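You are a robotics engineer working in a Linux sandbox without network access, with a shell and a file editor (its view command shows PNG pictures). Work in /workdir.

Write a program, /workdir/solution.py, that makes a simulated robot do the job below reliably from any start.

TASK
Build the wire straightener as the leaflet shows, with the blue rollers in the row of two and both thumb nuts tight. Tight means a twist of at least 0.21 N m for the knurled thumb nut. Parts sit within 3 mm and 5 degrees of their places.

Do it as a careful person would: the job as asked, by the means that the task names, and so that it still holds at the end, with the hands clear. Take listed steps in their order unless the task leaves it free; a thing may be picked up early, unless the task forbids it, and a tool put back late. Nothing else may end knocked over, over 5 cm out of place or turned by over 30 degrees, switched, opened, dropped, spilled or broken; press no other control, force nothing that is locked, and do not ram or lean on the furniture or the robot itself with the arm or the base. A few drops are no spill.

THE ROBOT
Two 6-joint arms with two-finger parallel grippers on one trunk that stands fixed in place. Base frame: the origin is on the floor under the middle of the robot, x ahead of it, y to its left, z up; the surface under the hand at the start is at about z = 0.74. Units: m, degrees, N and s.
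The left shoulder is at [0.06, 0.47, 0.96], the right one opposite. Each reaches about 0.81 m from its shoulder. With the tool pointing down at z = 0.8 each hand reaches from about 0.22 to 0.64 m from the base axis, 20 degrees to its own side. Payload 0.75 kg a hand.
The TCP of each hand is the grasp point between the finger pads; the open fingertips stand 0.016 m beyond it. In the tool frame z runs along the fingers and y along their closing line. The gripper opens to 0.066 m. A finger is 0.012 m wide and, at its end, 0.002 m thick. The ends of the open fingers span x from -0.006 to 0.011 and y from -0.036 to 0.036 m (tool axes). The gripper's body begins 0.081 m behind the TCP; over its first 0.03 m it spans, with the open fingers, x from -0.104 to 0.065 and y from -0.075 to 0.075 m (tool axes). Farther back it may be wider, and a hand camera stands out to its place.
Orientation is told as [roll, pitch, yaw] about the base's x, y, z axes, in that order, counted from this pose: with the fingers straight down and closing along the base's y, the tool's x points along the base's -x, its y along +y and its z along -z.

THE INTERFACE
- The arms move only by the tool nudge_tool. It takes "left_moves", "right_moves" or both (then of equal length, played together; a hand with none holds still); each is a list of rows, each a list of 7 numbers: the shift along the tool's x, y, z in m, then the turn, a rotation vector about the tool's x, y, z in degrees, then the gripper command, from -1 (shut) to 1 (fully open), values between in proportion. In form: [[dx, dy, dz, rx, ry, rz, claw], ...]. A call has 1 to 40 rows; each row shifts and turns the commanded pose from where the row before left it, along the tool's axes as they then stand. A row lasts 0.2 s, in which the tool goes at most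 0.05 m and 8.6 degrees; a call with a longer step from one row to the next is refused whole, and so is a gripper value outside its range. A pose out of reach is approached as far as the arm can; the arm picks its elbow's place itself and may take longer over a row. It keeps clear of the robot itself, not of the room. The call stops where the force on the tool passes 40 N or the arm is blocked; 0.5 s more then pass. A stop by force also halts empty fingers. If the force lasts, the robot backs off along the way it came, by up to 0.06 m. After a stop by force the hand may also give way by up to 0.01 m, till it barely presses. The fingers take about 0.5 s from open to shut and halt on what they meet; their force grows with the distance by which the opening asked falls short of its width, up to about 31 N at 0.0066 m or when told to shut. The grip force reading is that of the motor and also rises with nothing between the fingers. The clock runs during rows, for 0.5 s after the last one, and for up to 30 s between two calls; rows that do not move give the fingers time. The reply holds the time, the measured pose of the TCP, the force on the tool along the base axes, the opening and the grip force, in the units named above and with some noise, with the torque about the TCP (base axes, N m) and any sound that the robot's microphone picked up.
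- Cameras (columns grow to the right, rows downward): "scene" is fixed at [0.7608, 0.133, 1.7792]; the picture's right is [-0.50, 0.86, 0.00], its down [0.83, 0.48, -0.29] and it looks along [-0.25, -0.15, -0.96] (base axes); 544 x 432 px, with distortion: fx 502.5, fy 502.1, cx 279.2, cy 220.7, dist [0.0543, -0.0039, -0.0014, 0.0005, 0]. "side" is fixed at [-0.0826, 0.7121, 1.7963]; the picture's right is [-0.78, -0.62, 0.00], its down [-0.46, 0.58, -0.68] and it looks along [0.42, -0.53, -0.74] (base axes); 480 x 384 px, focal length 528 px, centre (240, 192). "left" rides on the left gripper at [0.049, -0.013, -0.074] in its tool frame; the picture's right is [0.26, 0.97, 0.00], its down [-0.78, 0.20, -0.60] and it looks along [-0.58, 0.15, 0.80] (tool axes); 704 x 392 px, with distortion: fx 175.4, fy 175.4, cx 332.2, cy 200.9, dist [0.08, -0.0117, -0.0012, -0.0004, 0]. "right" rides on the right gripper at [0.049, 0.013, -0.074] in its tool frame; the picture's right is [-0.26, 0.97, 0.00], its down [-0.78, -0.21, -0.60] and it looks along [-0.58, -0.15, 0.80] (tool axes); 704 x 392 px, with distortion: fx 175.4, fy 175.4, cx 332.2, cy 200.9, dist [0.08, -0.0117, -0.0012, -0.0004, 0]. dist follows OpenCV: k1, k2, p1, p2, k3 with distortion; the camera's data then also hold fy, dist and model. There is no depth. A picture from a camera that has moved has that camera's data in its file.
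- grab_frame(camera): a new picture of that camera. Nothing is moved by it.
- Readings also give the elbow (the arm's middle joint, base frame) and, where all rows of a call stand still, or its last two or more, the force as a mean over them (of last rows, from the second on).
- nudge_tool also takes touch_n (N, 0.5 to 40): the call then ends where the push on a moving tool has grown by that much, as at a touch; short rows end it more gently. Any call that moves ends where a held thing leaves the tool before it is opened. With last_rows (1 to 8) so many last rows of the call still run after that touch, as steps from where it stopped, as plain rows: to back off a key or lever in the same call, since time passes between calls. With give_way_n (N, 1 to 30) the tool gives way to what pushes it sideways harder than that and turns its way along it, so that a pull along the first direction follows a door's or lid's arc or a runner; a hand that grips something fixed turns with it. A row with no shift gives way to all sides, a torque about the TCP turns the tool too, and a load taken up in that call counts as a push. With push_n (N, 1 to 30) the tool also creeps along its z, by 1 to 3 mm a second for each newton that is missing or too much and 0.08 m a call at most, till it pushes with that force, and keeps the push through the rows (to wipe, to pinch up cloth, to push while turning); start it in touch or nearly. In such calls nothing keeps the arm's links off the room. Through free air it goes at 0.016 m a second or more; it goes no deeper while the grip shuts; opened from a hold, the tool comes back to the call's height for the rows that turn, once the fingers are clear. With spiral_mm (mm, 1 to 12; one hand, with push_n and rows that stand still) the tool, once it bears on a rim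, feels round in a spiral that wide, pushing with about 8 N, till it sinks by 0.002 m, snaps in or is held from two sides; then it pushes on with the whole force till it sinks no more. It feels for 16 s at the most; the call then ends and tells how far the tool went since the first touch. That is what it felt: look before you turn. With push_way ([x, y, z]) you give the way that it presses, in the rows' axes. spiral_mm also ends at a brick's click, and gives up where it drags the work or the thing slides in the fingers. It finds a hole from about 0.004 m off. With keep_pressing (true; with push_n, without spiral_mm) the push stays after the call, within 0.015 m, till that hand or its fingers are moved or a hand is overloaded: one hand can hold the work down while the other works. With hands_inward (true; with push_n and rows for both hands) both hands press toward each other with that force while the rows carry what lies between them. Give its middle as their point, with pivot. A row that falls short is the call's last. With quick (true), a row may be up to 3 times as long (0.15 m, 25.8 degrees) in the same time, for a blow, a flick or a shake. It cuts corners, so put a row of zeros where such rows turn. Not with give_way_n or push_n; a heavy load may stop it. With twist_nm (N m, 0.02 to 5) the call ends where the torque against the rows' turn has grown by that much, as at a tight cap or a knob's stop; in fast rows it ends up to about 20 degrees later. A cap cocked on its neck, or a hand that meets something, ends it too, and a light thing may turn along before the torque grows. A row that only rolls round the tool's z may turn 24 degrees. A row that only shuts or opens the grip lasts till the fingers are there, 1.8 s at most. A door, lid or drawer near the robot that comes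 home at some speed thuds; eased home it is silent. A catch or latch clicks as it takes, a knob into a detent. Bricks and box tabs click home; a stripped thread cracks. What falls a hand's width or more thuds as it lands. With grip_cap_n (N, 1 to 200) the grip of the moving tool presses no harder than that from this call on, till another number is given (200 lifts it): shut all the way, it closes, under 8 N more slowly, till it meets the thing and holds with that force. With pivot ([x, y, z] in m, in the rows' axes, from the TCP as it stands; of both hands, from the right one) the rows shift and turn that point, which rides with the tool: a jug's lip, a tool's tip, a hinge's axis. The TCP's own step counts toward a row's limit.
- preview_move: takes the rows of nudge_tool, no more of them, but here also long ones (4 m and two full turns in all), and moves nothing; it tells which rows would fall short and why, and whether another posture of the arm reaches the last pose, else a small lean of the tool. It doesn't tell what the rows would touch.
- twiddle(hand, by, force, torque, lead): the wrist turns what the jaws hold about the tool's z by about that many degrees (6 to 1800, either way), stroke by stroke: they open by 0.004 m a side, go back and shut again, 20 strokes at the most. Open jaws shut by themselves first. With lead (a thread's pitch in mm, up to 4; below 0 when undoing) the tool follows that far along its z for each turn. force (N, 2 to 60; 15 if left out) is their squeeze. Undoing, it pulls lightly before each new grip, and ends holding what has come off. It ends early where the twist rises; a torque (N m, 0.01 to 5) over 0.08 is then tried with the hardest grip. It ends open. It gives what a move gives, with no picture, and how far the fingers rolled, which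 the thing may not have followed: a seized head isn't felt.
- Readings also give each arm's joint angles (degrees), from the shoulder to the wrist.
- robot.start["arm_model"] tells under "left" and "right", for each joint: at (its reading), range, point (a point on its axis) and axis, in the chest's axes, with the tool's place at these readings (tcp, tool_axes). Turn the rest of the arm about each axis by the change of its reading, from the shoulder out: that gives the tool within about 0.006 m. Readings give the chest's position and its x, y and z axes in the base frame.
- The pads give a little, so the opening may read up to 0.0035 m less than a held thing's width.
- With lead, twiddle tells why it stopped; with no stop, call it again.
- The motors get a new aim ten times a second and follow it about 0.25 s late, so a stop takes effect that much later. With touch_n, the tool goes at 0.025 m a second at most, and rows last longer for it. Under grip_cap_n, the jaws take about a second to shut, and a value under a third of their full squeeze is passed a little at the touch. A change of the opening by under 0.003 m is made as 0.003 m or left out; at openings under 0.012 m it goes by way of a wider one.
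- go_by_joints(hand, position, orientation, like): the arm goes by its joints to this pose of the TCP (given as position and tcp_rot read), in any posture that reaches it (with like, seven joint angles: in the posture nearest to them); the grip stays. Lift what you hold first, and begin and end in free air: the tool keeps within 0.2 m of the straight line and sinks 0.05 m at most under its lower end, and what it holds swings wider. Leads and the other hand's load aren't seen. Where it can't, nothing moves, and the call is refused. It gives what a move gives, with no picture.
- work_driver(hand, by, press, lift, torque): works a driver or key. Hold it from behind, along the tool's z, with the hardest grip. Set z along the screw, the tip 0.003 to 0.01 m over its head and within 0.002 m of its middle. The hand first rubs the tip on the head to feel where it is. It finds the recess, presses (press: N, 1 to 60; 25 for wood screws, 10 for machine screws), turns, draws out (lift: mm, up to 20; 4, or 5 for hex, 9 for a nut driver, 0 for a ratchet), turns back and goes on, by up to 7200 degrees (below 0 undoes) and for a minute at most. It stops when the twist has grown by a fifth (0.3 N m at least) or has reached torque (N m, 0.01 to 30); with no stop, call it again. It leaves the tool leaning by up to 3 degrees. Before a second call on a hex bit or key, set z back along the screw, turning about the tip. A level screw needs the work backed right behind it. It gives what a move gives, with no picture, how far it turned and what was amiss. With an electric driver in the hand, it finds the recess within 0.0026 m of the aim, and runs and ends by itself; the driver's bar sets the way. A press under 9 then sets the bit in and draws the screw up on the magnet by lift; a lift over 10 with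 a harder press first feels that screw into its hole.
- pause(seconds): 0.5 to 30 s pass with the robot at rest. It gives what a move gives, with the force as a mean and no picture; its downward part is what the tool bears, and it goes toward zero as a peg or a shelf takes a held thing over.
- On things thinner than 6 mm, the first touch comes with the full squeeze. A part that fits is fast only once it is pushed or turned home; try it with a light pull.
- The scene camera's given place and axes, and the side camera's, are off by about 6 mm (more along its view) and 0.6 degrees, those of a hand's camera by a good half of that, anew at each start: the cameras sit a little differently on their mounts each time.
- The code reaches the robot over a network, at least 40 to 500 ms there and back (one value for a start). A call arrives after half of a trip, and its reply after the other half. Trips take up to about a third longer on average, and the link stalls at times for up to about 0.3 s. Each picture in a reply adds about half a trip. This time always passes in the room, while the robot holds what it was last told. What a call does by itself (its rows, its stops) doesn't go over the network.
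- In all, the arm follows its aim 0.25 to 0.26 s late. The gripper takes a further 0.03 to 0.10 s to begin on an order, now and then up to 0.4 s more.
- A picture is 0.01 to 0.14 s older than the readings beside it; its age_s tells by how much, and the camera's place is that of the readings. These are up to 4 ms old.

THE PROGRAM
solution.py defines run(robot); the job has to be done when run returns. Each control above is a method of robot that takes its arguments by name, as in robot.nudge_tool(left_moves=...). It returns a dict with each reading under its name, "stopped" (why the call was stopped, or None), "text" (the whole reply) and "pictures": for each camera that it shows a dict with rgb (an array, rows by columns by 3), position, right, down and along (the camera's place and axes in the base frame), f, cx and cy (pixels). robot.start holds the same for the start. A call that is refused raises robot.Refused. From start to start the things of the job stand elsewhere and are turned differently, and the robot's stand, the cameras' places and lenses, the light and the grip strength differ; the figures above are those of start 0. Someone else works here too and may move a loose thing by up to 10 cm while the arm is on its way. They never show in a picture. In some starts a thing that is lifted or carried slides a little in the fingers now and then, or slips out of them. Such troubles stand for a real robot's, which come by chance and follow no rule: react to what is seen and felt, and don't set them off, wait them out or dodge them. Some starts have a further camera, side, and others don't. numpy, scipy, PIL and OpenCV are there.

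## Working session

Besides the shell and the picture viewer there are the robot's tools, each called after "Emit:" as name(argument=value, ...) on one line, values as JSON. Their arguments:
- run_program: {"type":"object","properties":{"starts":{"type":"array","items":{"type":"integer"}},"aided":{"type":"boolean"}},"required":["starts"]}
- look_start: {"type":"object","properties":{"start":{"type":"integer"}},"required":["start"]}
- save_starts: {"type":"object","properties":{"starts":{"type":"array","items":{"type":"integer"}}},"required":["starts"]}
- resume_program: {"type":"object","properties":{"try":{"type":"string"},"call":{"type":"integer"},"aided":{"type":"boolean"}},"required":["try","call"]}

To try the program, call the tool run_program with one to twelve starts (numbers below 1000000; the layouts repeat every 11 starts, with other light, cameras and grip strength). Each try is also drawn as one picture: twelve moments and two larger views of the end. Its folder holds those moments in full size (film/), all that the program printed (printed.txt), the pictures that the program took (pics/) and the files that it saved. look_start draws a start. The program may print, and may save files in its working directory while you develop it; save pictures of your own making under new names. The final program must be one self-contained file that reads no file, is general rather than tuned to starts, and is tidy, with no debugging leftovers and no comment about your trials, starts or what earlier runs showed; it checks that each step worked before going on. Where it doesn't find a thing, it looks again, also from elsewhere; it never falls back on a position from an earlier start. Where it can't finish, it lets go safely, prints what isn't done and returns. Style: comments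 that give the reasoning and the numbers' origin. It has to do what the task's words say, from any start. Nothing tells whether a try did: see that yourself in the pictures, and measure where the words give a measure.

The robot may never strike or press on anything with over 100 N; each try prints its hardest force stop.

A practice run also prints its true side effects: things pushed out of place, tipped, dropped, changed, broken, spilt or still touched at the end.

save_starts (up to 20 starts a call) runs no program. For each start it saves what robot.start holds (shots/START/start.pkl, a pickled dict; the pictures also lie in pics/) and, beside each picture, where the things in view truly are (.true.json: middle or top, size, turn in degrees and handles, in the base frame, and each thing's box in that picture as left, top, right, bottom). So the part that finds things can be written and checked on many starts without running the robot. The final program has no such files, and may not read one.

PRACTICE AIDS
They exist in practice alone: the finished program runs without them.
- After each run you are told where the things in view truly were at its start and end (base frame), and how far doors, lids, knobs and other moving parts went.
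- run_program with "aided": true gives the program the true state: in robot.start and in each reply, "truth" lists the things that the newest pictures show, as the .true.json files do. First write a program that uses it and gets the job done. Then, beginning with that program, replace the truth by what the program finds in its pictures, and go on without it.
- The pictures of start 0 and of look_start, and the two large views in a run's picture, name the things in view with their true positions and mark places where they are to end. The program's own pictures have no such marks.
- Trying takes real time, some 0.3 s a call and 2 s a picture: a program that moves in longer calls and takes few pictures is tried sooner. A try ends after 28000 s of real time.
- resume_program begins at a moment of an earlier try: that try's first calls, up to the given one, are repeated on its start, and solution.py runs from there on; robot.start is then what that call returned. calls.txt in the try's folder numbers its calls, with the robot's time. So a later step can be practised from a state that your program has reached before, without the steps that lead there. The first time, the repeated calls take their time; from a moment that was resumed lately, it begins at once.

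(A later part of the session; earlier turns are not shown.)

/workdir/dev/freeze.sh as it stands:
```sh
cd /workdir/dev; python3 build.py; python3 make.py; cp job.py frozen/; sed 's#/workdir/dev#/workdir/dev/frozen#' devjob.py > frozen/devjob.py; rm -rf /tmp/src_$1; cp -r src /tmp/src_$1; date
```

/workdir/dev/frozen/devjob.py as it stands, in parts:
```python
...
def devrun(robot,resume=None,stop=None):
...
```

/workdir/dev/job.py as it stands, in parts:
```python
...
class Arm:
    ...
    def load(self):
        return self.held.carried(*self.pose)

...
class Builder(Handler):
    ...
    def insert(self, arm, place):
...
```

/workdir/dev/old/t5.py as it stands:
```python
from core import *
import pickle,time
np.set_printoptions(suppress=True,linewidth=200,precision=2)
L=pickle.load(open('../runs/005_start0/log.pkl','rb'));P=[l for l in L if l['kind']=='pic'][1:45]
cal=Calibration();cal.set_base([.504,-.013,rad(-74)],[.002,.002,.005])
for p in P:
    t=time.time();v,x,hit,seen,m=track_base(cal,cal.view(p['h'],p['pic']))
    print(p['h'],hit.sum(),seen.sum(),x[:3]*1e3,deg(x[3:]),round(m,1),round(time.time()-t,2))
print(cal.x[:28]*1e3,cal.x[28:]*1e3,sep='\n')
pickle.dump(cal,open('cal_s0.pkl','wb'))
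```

```bash
cd /workdir/dev; cat src/f_room.py; cat t6.py
```

```text
# ============================================================================ room for the hand

PAD = np.array([0.003, 0, 0.012])       # the middle of the pads' ends, in the tool frame
PLATFORM = Thing('platform', [-0.015, 0, 0.833])
NEAREST_X = 0.235                       # nearer than this the robot keeps a low hand off its platform


def body_points():
    """The underside and flanks of the gripper's rail, camera and camera mount."""
    blocks = [(-.03, .03, .08, -.081), (.03, .065, .03, -.081), (-.104, -.03, .028, -.081),
              (-.03, .035, .085, -.11), (-.115, .065, .03, -.125), (-.05, .05, .045, -.19)]
    return np.concatenate([lattice(np.linspace(x0, x1, 2 + int((x1 - x0) / 0.014)),
                                   np.linspace(-y, y, 2 + int(y / 0.007)), [z]).reshape(-1, 3) for x0, x1, y, z in blocks])


BODY = body_points()


@lru_cache(None)
def hand_points(gap_mm):
    """Points on the hand, and the margin that each is to keep: none at the tips, 6 mm at the body."""
    points = [BODY]
    for side in (-1, 1):
        corners = finger(gap_mm / 1000, side)
        for a, b, count in zip(corners, corners[1:], (6, 5, 4, 3)):
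            rings = a + (b - a) * np.arange(count)[:, None, None] / count
            points += [(rings[:, :2] * (1 - t) + rings[:, 2:] * t).reshape(-1, 3) for t in np.linspace(0, 1, 4)]
    points = np.concatenate(points)
    return points, np.clip((0.01 - points[:, 2]) * 0.066, 0, 0.006)


def clearances(poses, gap, things, held=None):
    """The hand's least distance from the table and from each thing, over all the tool poses."""
    points, margins = hand_points(round(gap * 1000))
    if held:
        skin = held.world(held.shape.skin[::3])
        points, margins = np.r_[points, skin], np.r_[margins, np.zeros(len(skin))]
    X = np.concatenate([points @ R.T + p for p, R in poses])
    margins = np.tile(margins, len(poses))
    least = [(X[:, 2] - margins).min() - TABLE]
    for thing in things:
        low, high = thing.bounds
        near = ((X > low - 0.02) & (X < high + 0.02)).all(1)
        least.append((thing.distance(X[near]) - margins[near]).min(initial=0.02) if near.any() else 0.02)
    return np.array(least)


def reach_cost(side, p, R, rise=0.07):
    """The cost of the arm's posture at that pose and `rise` above it; inf where it can't be had."""
    if p[0] < NEAREST_X or R[2, 2] > -0.4:
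        return np.inf
    q = joints_for(side, p, R)
    room = min(leeway(q), leeway(joints_for(side, p + rise * EZ, R)))
    return np.inf if room < 2 else max(0, 1 - room / 22) ** 2 + 0.1 * q[3] ** 2 + 0.05 * q[5] ** 2


Stance = namedtuple('Stance', 'cost spin p R', defaults=(np.inf, None, None, None))
ANY_SPIN = rad(np.arange(0, 360, 15))


def stance(side, hold, part, gap, things, spins=None, higher=0.0035):
    """The best tool pose from which `hold` has the part where it is, coming straight down.

    `spins` are the turns about the part's axis that make no difference. Rather than put the fingertips
    into what the part lies on, the hand may stay up to `higher` above that pose.
    """
    options, tips = [], np.concatenate([finger(gap, s)[0] for s in (-1, 1)])
    for spin in spins if spins is not None else [0] if part.kind == 'plate' else ANY_SPIN:
        R = part.R @ rz(spin) @ hold.R.T
        p = part.p - R @ hold.p
        if R[2, 2] < -0.4 and abs(R[2, 1]) < 0.55:
            floor = TABLE if part.kind == 'plate' else max(part.foot, TABLE)
            lift = max(0, floor + 0.001 - (tips @ R[2] + p[2]).min()) if higher else 0
            cost = reach_cost(side, p, R, min(0.07, 0.85 - p[2])) + (lift / 0.004) ** 2 + 6 * R[2, 1] ** 2
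            if lift <= higher and cost < np.inf:
                options.append(Stance(cost, spin, p + lift * EZ, R))
    best = Stance()
    things = [thing for thing in things if norm(thing.p - part.p) < thing.shape.radius + 0.25]
    for option in sorted(options):
        if option.cost > best.cost:
            break
        room = clearances([(option.p + z * EZ, option.R) for z in (0, 0.012, 0.03)], gap, things)
        cost = option.cost + 2 * (np.maximum(1 - room / 0.007, 0) ** 2).sum() if room.min() > 0 else np.inf
        if cost < best.cost:
            best = option._replace(cost=cost)
    return best


# ============================================================================ ways to hold a part

# The diameter where the pads go, how far above the part's middle that is, and its length.
GRIP = {'axle': (0.012, 0.0065, 0.045), 'bush': (0.016, 0.003, 0.02), 'white': (0.036, -0.001, 0.016),
        'blue': (0.036, -0.001, 0.016), 'nut': (0.028, -0.001, 0.015), 'plate': (0.052, 0.0015, None),
        'post': (0.015, 0.012, None)}
# A part let go at up to this tilt falls back on its foot: about half the angle at which it topples.
RIGHTS_ITSELF = {'axle': 2, 'bush': 26, 'white': 40, 'blue': 40, 'nut': 20, 'plate': 2}


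def across(kind, slant, along=0.0, spin=0.0, skew=0.0):
    """The part between the pads, its axis `slant` degrees off the fingers; above 0 the camera is low.

    With a `skew` it is not square to the pads, and turns as they close.
    """
    R = ry(rad(slant)) @ rx(rad(skew)) @ TOOL_DOWN
    height = GRIP[kind][1] + 0.002 * (kind == 'axle' and abs(slant) > 100)      # keep off the collar
    height -= 0.0015 * (kind == 'plate' and skew != 0)                          # the higher finger has to catch it too
    # A nut has to lie near the axis of the wrist that turns it.
    p = PAD * [0.4 if kind == 'nut' else 1, 1, 1] - R[:, 2] * height + R[:, 0] * along
    return Thing(kind, p, R @ rz(spin))


@lru_cache(None)
def holds(kind, skewed):
    """The ways to take a part. The skewed ones let the hand lean out farther, toward a far one."""
    if kind == 'plate':
        return [across(kind, slant, along, spin, skew) for slant in (0, 12, 24, -12) for along in (0, 0.015, -0.015, 0.03, -0.03)
                for spin in (0, np.pi) for skew in ((5, -5, 10, -10) if skewed else (0,))]
    slants = (0, 12, 24, 36, 48, 63, 75, 90, 105, 115, 125, 135, 145, -20, -36, -47, -60, -75, -90, -105, -115, -125, -135, -145)
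    if skewed:
        return ([across(kind, slant, skew=skew) for slant in slants if abs(slant) > 40 for skew in (20, -20, 40, -40)]
                + [Thing(kind, PAD, rx(rad(a))) for a in (65, 115, -65, -115)])
    return [across(kind, slant) for slant in slants] + [Thing(kind, PAD, rx(rad(a))) for a in (90, -90)]


def by_its_ends(hold):
    return abs(hold.R[1, 2]) > 0.7


def width_of(hold):
    return GRIP[hold.kind][2 if by_its_ends(hold) else 0]


def skew_of(hold):
    return abs(90 * by_its_ends(hold) - deg(np.arcsin(min(abs(hold.R[1, 2]), 1))))


def opening_for(hold):
    """5 mm of room on each side, and more for a part that lies askew."""
    return width_of(hold) + 0.01 + 0.0004 * skew_of(hold) * (hold.kind != 'plate')


def slant_of(hold):
    return deg(np.arctan2(-hold.R[0, 2], -hold.R[2, 2]))


def head_up(hold):
    """A roller has no foot: count that face as its top which is turned to the wrist."""
    return hold.flipped() if hold.kind in SYMMETRIC and hold.R[2, 2] > 0 else hold


def tilt_left(hold):
    """By how many degrees the held part stays off upright when the hand leans as far as the table lets it."""
    limits = (-47, 63) if hold.kind == 'axle' else (-36, 52)        # the axle is held higher up
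    return 90 if by_its_ends(hold) else slant_of(hold) - np.clip(slant_of(hold), *limits)


def stands_up(hold, slack=0):
    return abs(tilt_left(hold)) <= RIGHTS_ITSELF[hold.kind] + slack


def detour_cost(hold):
    """The cost of putting the part down, standing or else lying, to take it anew."""
    if stands_up(hold):
        return 6 + 2 * (tilt_left(hold) / RIGHTS_ITSELF[hold.kind]) ** 2
    return 14 + 2 * by_its_ends(hold) + abs(abs(slant_of(hold)) - 90) / 45 if abs(slant_of(hold)) > 55 or by_its_ends(hold) else np.inf


def squeezed(hold):
    """The hold once the pads have centred the part and turned it to fit between them."""
    axis = hold.R[:, 1 if hold.kind == 'plate' else 2]
    fitting = axis * [0, 1, 0] if hold.kind == 'plate' or by_its_ends(hold) else axis * [1, 0, 1]
    return head_up(hold.at(hold.p * [1, 0, 1], turn_onto(axis, unit(fitting)) @ hold.R))


# ============================================================================ towing the base

# Pulled by a post, the base follows like a trailer. Its friction alone would give a wheelbase of
# 0.14 m; the grip on the post stiffens that to about 0.19 m.
WHEELBASE = 0.19


def towed(back, ways):
    """The direction from the pulled post to the other one, at each point of each way."""
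    rear, backs = ways[:, 0] + WHEELBASE * back, []
    for point in ways.transpose(1, 0, 2):
        backs.append(unit(rear - point))
        rear = point + WHEELBASE * backs[-1]
    return np.stack(backs, 1)


def awkwardness(middle, axis):
    """Three measures of a base's place: all 0 where the right hand reaches its posts upright, the
    left one its holes at a slight lean, and it is off the robot's platform; above 1 that is in doubt."""
    def farthest(side, half):
        return np.maximum(*[norm((middle + s * half * axis - SHOULDER[side])[..., :2], axis=-1) for s in (-1, 1)])

    return np.maximum([(farthest('right', 0.094) - 0.54) / 0.038, (farthest('left', 0.056) - 0.62) / 0.08,
                       (0.29 - middle[..., 0] + 0.094 * abs(axis[..., 0])) / 0.035], 0)


from util import *
w=load('/workdir/runs/026_start62/end.pkl');part=next(p for p in w.loose if p.kind=='blue');things=[t for t in w.things() if t is not part]
for a in (65,115,55,125,-65,-115):
    hold=Thing('blue',PAD,rx(rad(a)))
    for spin in ANY_SPIN:
        R=part.R@rz(spin)@hold.R.T;p=part.p-R@hold.p
        if R[2,2]<-.3 and R[0,2]>.3 and R[1,2]>0:
            q=joints_for('right',p,R);q2=joints_for('right',p+.07*EZ,R)
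            print(a,R[:,2].round(2).tolist(),'roll %.2f'%R[2,1],deg(q),'%.0f %.0f'%(leeway(q),leeway(q2)),clearances([(p,R)],opening_for(hold),things).min()*1e3)
```

```bash
cd /workdir/dev; cat src/c_kinematics.py src/e_arm.py
```

```text
# ============================================================================ the arms' geometry

# From robot.start["arm_model"]: waist, shoulder, elbow, forearm roll, wrist pitch, wrist roll.
SIGN = {'left': -1, 'right': 1}
SHOULDER = {side: np.array([0.06, -0.47 * s, 0.96]) for side, s in SIGN.items()}
UPPER_ARM, FOREARM, HAND = np.array([0.05955, 0, 0.3]), 0.3, 0.1998
TOOL_DOWN = np.diag([-1.0, 1.0, -1.0])
# The hand cameras' given places and axes in the tool frame.
MOUNT = {'left': (np.array([.04859, -.01267, -.07382]), turn(rad([-31.18, -23.91, 72.37]))),
         'right': (np.array([.04839, .01263, -.07328]), turn(rad([-25.72, -33.26, 100.74])))}


def chain(side, q):
    """The tool's place and axes at the joint angles q, and each joint's point and axis."""
    s, shoulder = SIGN[side], SHOULDER[side]
    R1 = rz(s * q[0])
    R2 = R1 @ ry(q[1])
    R3 = R2 @ ry(q[2])
    R4 = R3 @ rz(s * q[3])
    R5 = R4 @ ry(q[4])
    R6 = R5 @ rz(s * q[5])
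    elbow = shoulder + R2 @ UPPER_ARM
    wrist = elbow + R3[:, 2] * FOREARM
    points = np.array([shoulder, shoulder, elbow, elbow, wrist, wrist])
    axes = np.array([EZ * s, R1[:, 1], R2[:, 1], R3[:, 2] * s, R4[:, 1], R5[:, 2] * s])
    return wrist + R6[:, 2] * HAND, R6, points, axes


def joints_for(side, p, R):
    """Joint angles for a tool pose, with the elbow up and the wrist bent down."""
    s, w = SIGN[side], p - R[:, 2] * HAND - SHOULDER[side]
    upper, crook = norm(UPPER_ARM), np.arctan2(UPPER_ARM[0], UPPER_ARM[2])
    bend = np.arccos(np.clip((w @ w - upper ** 2 - FOREARM ** 2) / (2 * upper * FOREARM), -1, 1))
    lift = np.arctan2(norm(w[:2]), w[2]) - np.arctan2(FOREARM * np.sin(bend), upper + FOREARM * np.cos(bend))
    M = (rz(azimuth(w)) @ ry(lift + bend)).T @ R
    return np.array([s * azimuth(w), lift - crook, bend + crook, s * azimuth(M[:, 2]),
                     np.arccos(np.clip(M[2, 2], -1, 1)), s * np.arctan2(M[2, 1], -M[2, 0])])


def read_joints(reply, side):
    """Joint angles from the pose readings, which are finer than the joint readings."""
    R = Rotation.from_euler('xyz', reply[side + '_tcp_rot'], degrees=True).as_matrix() @ TOOL_DOWN
    return joints_for(side, np.array(reply[side + '_position'], float), R)


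def leeway(q):
    """By how many degrees q keeps off a stretched elbow, a straight wrist and the joints' ends."""
    q = deg(q)
    return min(q[2] - 30, 150 - q[2], q[4] - 14, 118 - q[4], 150 - abs(q[3]), 165 - abs(q[5]), 68 - q[1])


def tool_axes(way, lean, roll=0.0):
    """Fingers down, leaning by `lean` toward the azimuth `way`; unrolled, the camera trails."""
    return rz(way) @ ry(-lean) @ TOOL_DOWN @ rz(roll)


def bearing(side, p):
    return azimuth(p - SHOULDER[side])


def upright_over(side, p, roll):
    """The tool's axes with the fingers straight down over p and the wrist at `roll` degrees."""
    return tool_axes(bearing(side, p), 0, rad(roll))


def finger(gap, side):
    """Corners of a finger's cross sections in the tool frame, from the tip back to its carriage."""
    sections = [(.017, -.002, .008, 0, .002), (-.004, -.006, .0135, .001, .008), (-.03, -.011, .021, .003, .016),
                (-.055, -.015, .031, .005, .03), (-.078, -.015, .026, .007, .035)]
    return np.array([[(x, side * (gap / 2 + y), z) for x in (low, high) for y in (inner, outer)]
                     for z, low, high, inner, outer in sections])


def gravity_torques(side, q):
    """Rough torques of the links' weight about the joints (N m), to scale their sag."""
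    _, R, points, axes = chain(side, q)
    masses = [(1, points[1:3].mean(0), .8), (2, points[3:5].mean(0), .7), (5, points[4] + R @ [-.01, 0, .09], .8)]
    torques = np.zeros(6)
    for last, centre, mass in masses:
        lever = centre - points[:last + 1]
        torques[:last + 1] += 9.8 * mass * (lever[:, 0] * axes[:last + 1, 1] - lever[:, 1] * axes[:last + 1, 0])
    return torques


class Calibration:
    """A Kalman filter for where the hands truly are, with the base and the two trays as landmarks.

    Per arm: 6 joint zeros, 4 sags, the root's pose, the camera's pose on the hand, 6 joint gains.
    Per landmark: x, y and yaw.
    """
    MARKS = {'base': slice(56, 59), 'left': slice(59, 62), 'right': slice(62, 65)}
    ARM = np.r_[.01, .012, .012, .04, .04, .04, .0015, .003, .01, .01, [.005] * 3, .008, .008, .002,
                [.003] * 3, [.005] * 3, [.004] * 6]

    def __init__(self):
        self.P = np.diag(np.r_[self.ARM, self.ARM, np.ones(9)] ** 2)
        self.x = np.zeros(len(self.P))

    def part(self, side):
        first = len(self.ARM) * (side == 'right')
        return slice(first, first + len(self.ARM))

    def tool(self, side, q, about=None):
        """The true tool pose at the readings q; with `about`, also how the state moves the camera,
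        as a shift of that point and a turn."""
        y = self.x[self.part(side)]
        load, swing = gravity_torques(side, q), q - [.7, .7, 1.2, 0, 1, 0]
        true = q + y[:6] + y[22:] * swing
        true[1:5] += y[6:10] * load[1:5]
        p, R, points, axes = chain(side, true)
        root = turn(y[13:16])
        p, R = root @ (p - SHOULDER[side]) + SHOULDER[side] + y[10:13], root @ R
        if about is None:
            return p, R

        def turns(points, axes):
            return np.c_[np.cross(axes, about - points), axes].T

        joints, J = turns(points, axes), np.zeros((6, len(self.x)))
        J[:, self.part(side)] = np.c_[joints, (joints * load)[:, 1:5], np.eye(6)[:, :3], turns(SHOULDER[side], np.eye(3)),
                                      np.r_[R, np.zeros((3, 3))], turns(p + R @ MOUNT[side][0], R.T), joints * swing]
        return J

    def camera(self, side, q):
        y, (p, R) = self.x[self.part(side)], self.tool(side, q)
        return p + R @ (MOUNT[side][0] + y[16:19]), R @ turn(y[19:22]) @ MOUNT[side][1]

    def joints(self, side, p, R):
        """The readings at which the tool truly stands at p, R."""
        q = joints_for(side, p, R)
        for _ in range(3):
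            (true_p, true_R), (read_p, read_R) = self.tool(side, q), chain(side, q)[:2]
            q = joints_for(side, read_p + p - true_p, R @ true_R.T @ read_R)
        return q

    def update(self, J, prior, x, posterior):
        """Take in a fit x of J @ state that began with the covariance `prior`."""
        K = self.P @ J.T @ np.linalg.inv(prior)
        self.x += K @ x
        self.P -= K @ (prior - posterior) @ K.T
        self.P = (self.P + self.P.T) / 2

    def mark(self, name):
        x, y, yaw = self.x[self.MARKS[name]]
        return Thing('base' if name == 'base' else 'tray', [x, y, DECK], rz(yaw))

    def set_mark(self, name, thing, shift, twist):
        k = self.MARKS[name]
        self.x[k] = *thing.p[:2], azimuth(thing.R[:, 0])
        self.P[k], self.P[:, k] = 0, 0
        self.P[k, k] = np.diag([shift, shift, rad(twist)]) ** 2

    def loosen(self, name, shift, twist):
        """The landmark may have been nudged by about that many metres and degrees."""
        k = self.MARKS[name]
        self.P[k, k] += np.diag([shift, shift, rad(twist)]) ** 2

    def half_turn(self, name):
        self.x[self.MARKS[name].stop - 1] += np.pi

    def sighting(self, view, name):
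        """How the state moves a landmark against the camera, and the covariance of that."""
        J = -self.tool(view.side, view.q, about=self.mark(name).p)
        J[[0, 1, 5], self.MARKS[name]] = np.eye(3)
        # Play in the gears leaves about 0.5 mm and 0.12 degrees in each picture that no state explains.
        return J, J @ self.P @ J.T + spread(0.0005, 0.0005, 0.12, 0.12)


# ============================================================================ moving an arm

class Miss(Exception):
    """A step failed in a way that a new look around `where`, and a new try, may mend."""

    def __init__(self, why, where):
        super().__init__(why)
        self.where = where


class Servo:
    """A Kalman filter for how far from their aim an arm's joints come to rest.

    The state: the shift and turn by which the commanded pose is off what the rows add up to, and
    for each joint a constant droop, a droop with the links' weight, and the lag of its friction.
    """
    STICKING = rad([.22, .62, .38, .05, .05, .1])       # the usual lag, from slow moves to and fro

    def __init__(self, side, q):
        self.side, self.x = side, np.r_[np.zeros(18), -self.STICKING]
        self.P = np.diag(np.r_[np.zeros(6), rad([.1, .3, .3, .1, .3, .1, 0, .1, .1, .2, .3, 0]), 0.3 * self.STICKING + rad(.03)] ** 2)
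        self.restart(q, 2.5)

    def restart(self, q, doubt=1):
        """The commanded pose is unknown, but it keeps the joints at q. Gives the aim that would do so."""
        self.x[:6], self.P[:6], self.P[:, :6], self.origin = 0, 0, 0, chain(self.side, q)[0]
        self.P[:6, :6] = doubt ** 2 * spread(0.002, 0.004, 0.25, 0.25)
        return self.aim_for(q)

    def terms(self, q, ways):
        _, _, points, axes = chain(self.side, q)
        turns = np.c_[np.cross(axes, self.origin - points), axes].T
        return np.c_[np.linalg.pinv(turns, 1e-3), np.eye(6), np.diag(gravity_torques(self.side, q)), np.diag(ways)]

    def aim_for(self, q, ways=np.zeros(6)):
        """The aim that brings the joints to q; `ways` tells for each from which side (-1 to 1)."""
        return q - self.terms(q, ways) @ self.x

    def learn(self, q, ways, error):
        H = self.terms(q, ways)
        # A joint that was not led may rest anywhere within its friction.
        noise = np.diag((rad(0.05) + 0.15 * self.STICKING + 3 * self.STICKING * (abs(ways) < 1)) ** 2)
        self.P[6:12, 6:12] += np.eye(6) * rad(0.015) ** 2
        if surprise(error, H @ self.P @ H.T + noise) > 60:
            self.P[:6, :6] += spread(0.005, 0.005, 0.7, 0.7)        # the robot has reset its command
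        K = self.P @ H.T @ np.linalg.inv(H @ self.P @ H.T + noise)
        self.x += K @ error
        self.P -= K @ H @ self.P


class Arm:
    """One arm, moved along paths of joint angles so that its posture is always the planned one."""

    def __init__(self, robot, side, cal):
        self.robot, self.side, self.cal = robot, side, cal
        self.take(robot.start)
        self.aim = self.q.copy()        # where the rows so far have left the commanded pose
        self.servo = Servo(side, self.q)
        self.claw = 1.0
        self.held = None                # the part in the fingers, told in the tool frame

    def take(self, reply):
        self.q, self.gap = read_joints(reply, self.side), reply[self.side + '_finger_gap']
        self.stopped, self.text = reply.get('stopped') or '', reply.get('text', '')

    @property
    def pose(self):
        return self.cal.tool(self.side, self.q)

    @property
    def load(self):
        return self.held.carried(*self.pose)

    @property
    def wrist(self):
        """The last joint's angle in degrees, clockwise as seen along the fingers."""
        return deg(SIGN[self.side] * self.q[5])

    def send(self, rows, **options):
        """Play the rows. Tells whether the commanded pose is where they were to leave it."""
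        for k in range(0, len(rows), 40):
            self.take(self.robot.nudge_tool(**{self.side + '_moves': rows[k:k + 40]}, **options))
            cut_short = self.stopped or 'out of reach' in self.text
            if cut_short:
                self.aim = self.servo.restart(self.q)
            if self.held and (self.gap < 0.005 or 'left the tool' in self.stopped):
                lost, self.held = self.load, None
                raise Miss(f'the {NAME[lost.kind]} slipped out of the fingers', lost.p)
            if cut_short:
                return False
        return True

    def play(self, path, touching=False):
        """Lead each joint along the path by its friction's lag, and take that lead back at the end."""
        aims = []
        for k, q in enumerate(path):
            ahead = path[min(k + 2, len(path) - 1)] - (path[k - 3] if k > 2 else self.q)
            ways = np.clip(ahead / rad(0.06), -1, 1)
            aims.append(self.servo.aim_for(q, ways))
        rows, (p0, R0) = [], chain(self.side, self.aim)[:2]
        for self.aim in aims + [aims[-1], self.servo.aim_for(path[-1])]:
            p, R = chain(self.side, self.aim)[:2]
            shift, twist = R0.T @ (p - p0), turn_of(R0.T @ R)
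            count = int(max(norm(shift) / 0.049, norm(twist) / rad(8.5))) + 1
            rows += [np.r_[shift @ turn(twist * k / count) / count, deg(twist) / count, self.claw].tolist()
                     for k in range(count)]
            p0, R0 = p, R
        done = self.send(rows)
        if done and not touching:
            self.servo.learn(path[-1], ways, self.q - path[-1])
        return done

    def roll(self, angle, step, **options):
        """Turn the last joint alone by `angle` degrees, clockwise as seen along the fingers.

        Tells whether the `twist_nm` among the options stopped it.
        """
        count = int(abs(angle) / step) + 1
        self.aim = self.aim + np.r_[np.zeros(5), SIGN[self.side] * rad(angle)]
        self.send([[0] * 5 + [float(angle / count), self.claw]] * count, **options)
        return 'torque grew' in self.stopped

    def path_to(self, p, R, step, start=None):
        p0, R0 = start or self.pose
        twist = turn_of(R @ R0.T)
        count = int(max(norm(p - p0) / step, norm(twist) / rad(6))) + 1
        return [self.cal.joints(self.side, p0 + (p - p0) * t, turn(twist * t) @ R0) for t in eased(count)]

    def line(self, p, R, step=0.02, touching=False):
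        return self.play(self.path_to(p, R, step), touching)

    def settle(self, p, R, within, tries=3):
        """Friction scatters each move by about 0.6 mm: repeat it until the pads are near enough."""
        too_high = 0
        for _ in range(tries):
            now_p, now_R = self.pose
            off = now_p + now_R @ PAD - p - R @ PAD
            too_high += off[2] > 0.003
            if norm(off * [1, 1, 0.6]) < within or too_high == 2:       # then the hand stands on something
                break
            self.line(p, R, 0.004)

    def open_to(self, gap):
        """Set the opening that the next rows ask for."""
        self.claw = float(np.clip(gap / 0.033 - 1, -1, 1))

    def grip(self, gap, **options):
        self.open_to(gap)
        self.send([[0] * 6 + [self.claw]], **options)

    def unload(self):
        """Take the strain out of the soft joints, so that the hand doesn't jump as it lets go."""
        self.play([self.q.copy()], touching=True)

    def let_go(self, gap=None):
        gap, self.held = gap or self.gap + 0.008, None
        self.unload()
        self.grip(gap)

    def look(self):
        picture = self.robot.grab_frame(camera=self.side)['pictures'][self.side]
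        return View(picture, self.side, self.gap).place(self.cal)


def eased(count):
    """Fractions of a way in about `count` rows, the last of them short."""
    return np.r_[np.arange(1, count) / count, 1 - 0.3 / count, 1] if count > 2 else np.arange(1, count + 1) / count
```

```bash
cd /workdir/dev; ls /workdir/shots | head -3; python3 -c "
import pickle,glob
s=pickle.load(open(sorted(glob.glob('/workdir/shots/*/start.pkl'))[0],'rb'))
for j in s['arm_model']['right']['joints'] if isinstance(s['arm_model']['right'],dict) and 'joints' in s['arm_model']['right'] else s['arm_model']['right'].items(): print(j)
"; cat t5.py; python3 t6.py
```

```text
0
1
10
('at', [38.8, 14.79, 0.0, 82.0, -0.03, 84.42, 38.57])
('range', [[-175.0, 175.0], [-104.0, 70.0], [0.0, 0.0], [2.0, 178.0], [-175.0, 175.0], [-105.0, 126.0], [-175.0, 175.0]])
('point', [[0.06, -0.47, -0.0481], [0.06, -0.47, 0.0], [0.06, -0.47, 0.0], [0.1646, -0.3859, 0.2749], [0.3193, -0.2615, 0.2512], [0.3967, -0.1993, 0.2394], [0.395, -0.2007, 0.1347]])
('axis', [[0.0, 0.0, 1.0], [-0.6266, 0.7794, 0.0], [0.0, 0.0, 0.0], [-0.6266, 0.7794, 0.0], [0.7739, 0.6222, -0.1182], [-0.6266, 0.7793, -0.0006], [-0.0161, -0.0137, -0.9998]])
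('slides', [False, False, False, False, False, False, False])
('tcp', [0.3936, -0.202, 0.0397])
('tool_axes', [[-0.9999, -0.0032, 0.0153], [-0.0034, 0.9999, -0.0136], [-0.0153, -0.0137, -0.9998]])
from util import *
log=[];Workplace.note=lambda s,*a:log.append(a)
def fix(w):
    w.robot=Off;w.in_hand=None;return w
# 62: roller at the leaflet
w=fix(load('/workdir/runs/026_start62/end.pkl'));part=next(p for p in w.loose if p.kind=='blue')
pl=w.plan([part],w.open_places()[0].carried(w.base.p,w.base.R));print('62',pl.cost,pl.side,pl.hold and (skew_of(pl.hold),by_its_ends(pl.hold),opening_for(pl.hold)),pl.stance and pl.stance.R[:,2])
if pl.part:
    h=squeezed(pl.hold);print(h.R[:,2],[ (round(c,1)) for c,_,_ in w.put_down_options(pl.side,h,w.free_spots(pl.side,())[0])])
# 61, 56: nut slid
for s in (61,56):
    w=fix(load(f'/workdir/runs/026_start{s}/end.pkl'));a=w.arms['right']
    print(s,a.held.p*1e3,[(round(c,1),p.p) for c,p,_ in w.put_down_options('right',a.held,w.free_spots('right',())[0])])
w=fix(load('/workdir/runs/024_start35/cp607.pkl'));a=w.arms['right']
print(35,[[(round(c,1)) for c,p,_ in w.put_down_options('right',a.held,s)] for s in w.free_spots('right',())[:8]])
# 64: perched bush
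run='026_start64';w=fix(load(f'/workdir/runs/{run}/cp411.pkl'))
for lo,hi in ((411,427),(426,433)):
    w.loose=[p for p in w.loose if p.p[1]>0 or p.kind!='bush'];log.clear()
    w.recognise(views_of(run,w.cal,keep=lambda l:lo<l['n']<hi),norm(TOP[...,:2]-[.335,-.1],axis=2)<.12,['bush']);print([(a[2],a[3],'%.0f %.2f'%a[4:6]) for a in log if a[5]>.5])
V=views_of(run,w.cal,keep=lambda l:426<l['n']<433);pl=w.places_near(np.array([.335,-.1,.8]),.025);log.clear();w.on_seat(pl[0],w.base,V);print(log)
# 63: nudged base
run='026_start63';ns=sorted(int(os.path.basename(f)[2:-4]) for f in glob.glob(f'/workdir/runs/{run}/cp*.pkl'));print(ns[-22:-12])
w=fix(load(f'/workdir/runs/{run}/cp778.pkl'));log.clear()
for v in views_of(run,w.cal,keep=lambda l:880<l['n']<892):
    b=w.sight(v,'base');w.on_seat(w.to_tighten[0],b or w.base,[v])
for a in log: print(*map(devjob.fmt,a))
65 [0.77, 0.45, -0.45] roll -0.21 [ 30.1  66.6  58.6 178.9   8.3  14.8] -29 -27 -44.669215915182136
65 [0.63, 0.45, -0.64] roll -0.30 [ 28.7  67.3  48.2  19.8  15.4 179.5] -15 -10 -12.658308137041384
65 [0.44, 0.44, -0.78] roll -0.37 [  27.    82.3   11.2   14.4   50.4 -167.3] -19 -19 4.049235916167904
55 [0.69, 0.6, -0.41] roll -0.29 [ 26.4  68.1  57.6 128.5  17.1  62.5] -0 1 -50.84512307099287
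55 [0.56, 0.59, -0.58] roll -0.41 [ 25.2  68.7  48.1  59.7  20.2 138.9] -1 8 -21.388126563773866
55 [0.39, 0.59, -0.71] roll -0.50 [ 23.9  79.4  20.3  32.4  45.2 176.4] -11 -15 0.8189567293224176
-65 [0.77, 0.45, -0.45] roll 0.21 [  30.    66.4   57.9  177.7    7.4 -164.1] -28 -22 -6.124356636771244
-65 [0.63, 0.45, -0.64] roll 0.30 [28.5 67.9 46.2 18.6 16.8  0.7] 0 8 5.076741681355079
-65 [0.44, 0.44, -0.78] roll 0.37 [26.8 82.  11.2 14.5 50.8 12.5] -19 -19 4.049235916167793
```

```bash
cd /workdir/dev; sed -i 's/68 - q\[1\])/70 - q[1])/' src/c_kinematics.py; python3 t5.py 2>&1 | head -5; sh freeze.sh 027; cat > /workdir/solution.py <<'E'
import sys
sys.path.insert(0,'/workdir/dev/frozen')
from devjob import *
def run(robot):
    devrun(robot)
E
```

```text
62 15.573134881458067 right (np.float64(39.99999999999999), np.False_, np.float64(0.062)) [ 0.7  0.3 -0.6]
[ 0.9  0.  -0.4] [np.float64(0.3)]
61 [-2.9 -0.6  5.4] [(np.float64(2.1), array([ 0.3, -0.3,  0.8]))]
56 [ 0.4 -0.   3.6] [(np.float64(4.3), array([ 0.3, -0.3,  0.8]))]
35 [[np.float64(2.0)], [np.float64(2.0)], [np.float64(2.0)], [np.float64(2.0)], [np.float64(2.0)], [np.float64(2.0)], [np.float64(2.0)], [np.float64(2.0)]]
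once only: []
undefined: set()
2255 lines; over 130 columns: 8
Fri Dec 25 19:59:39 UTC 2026
```

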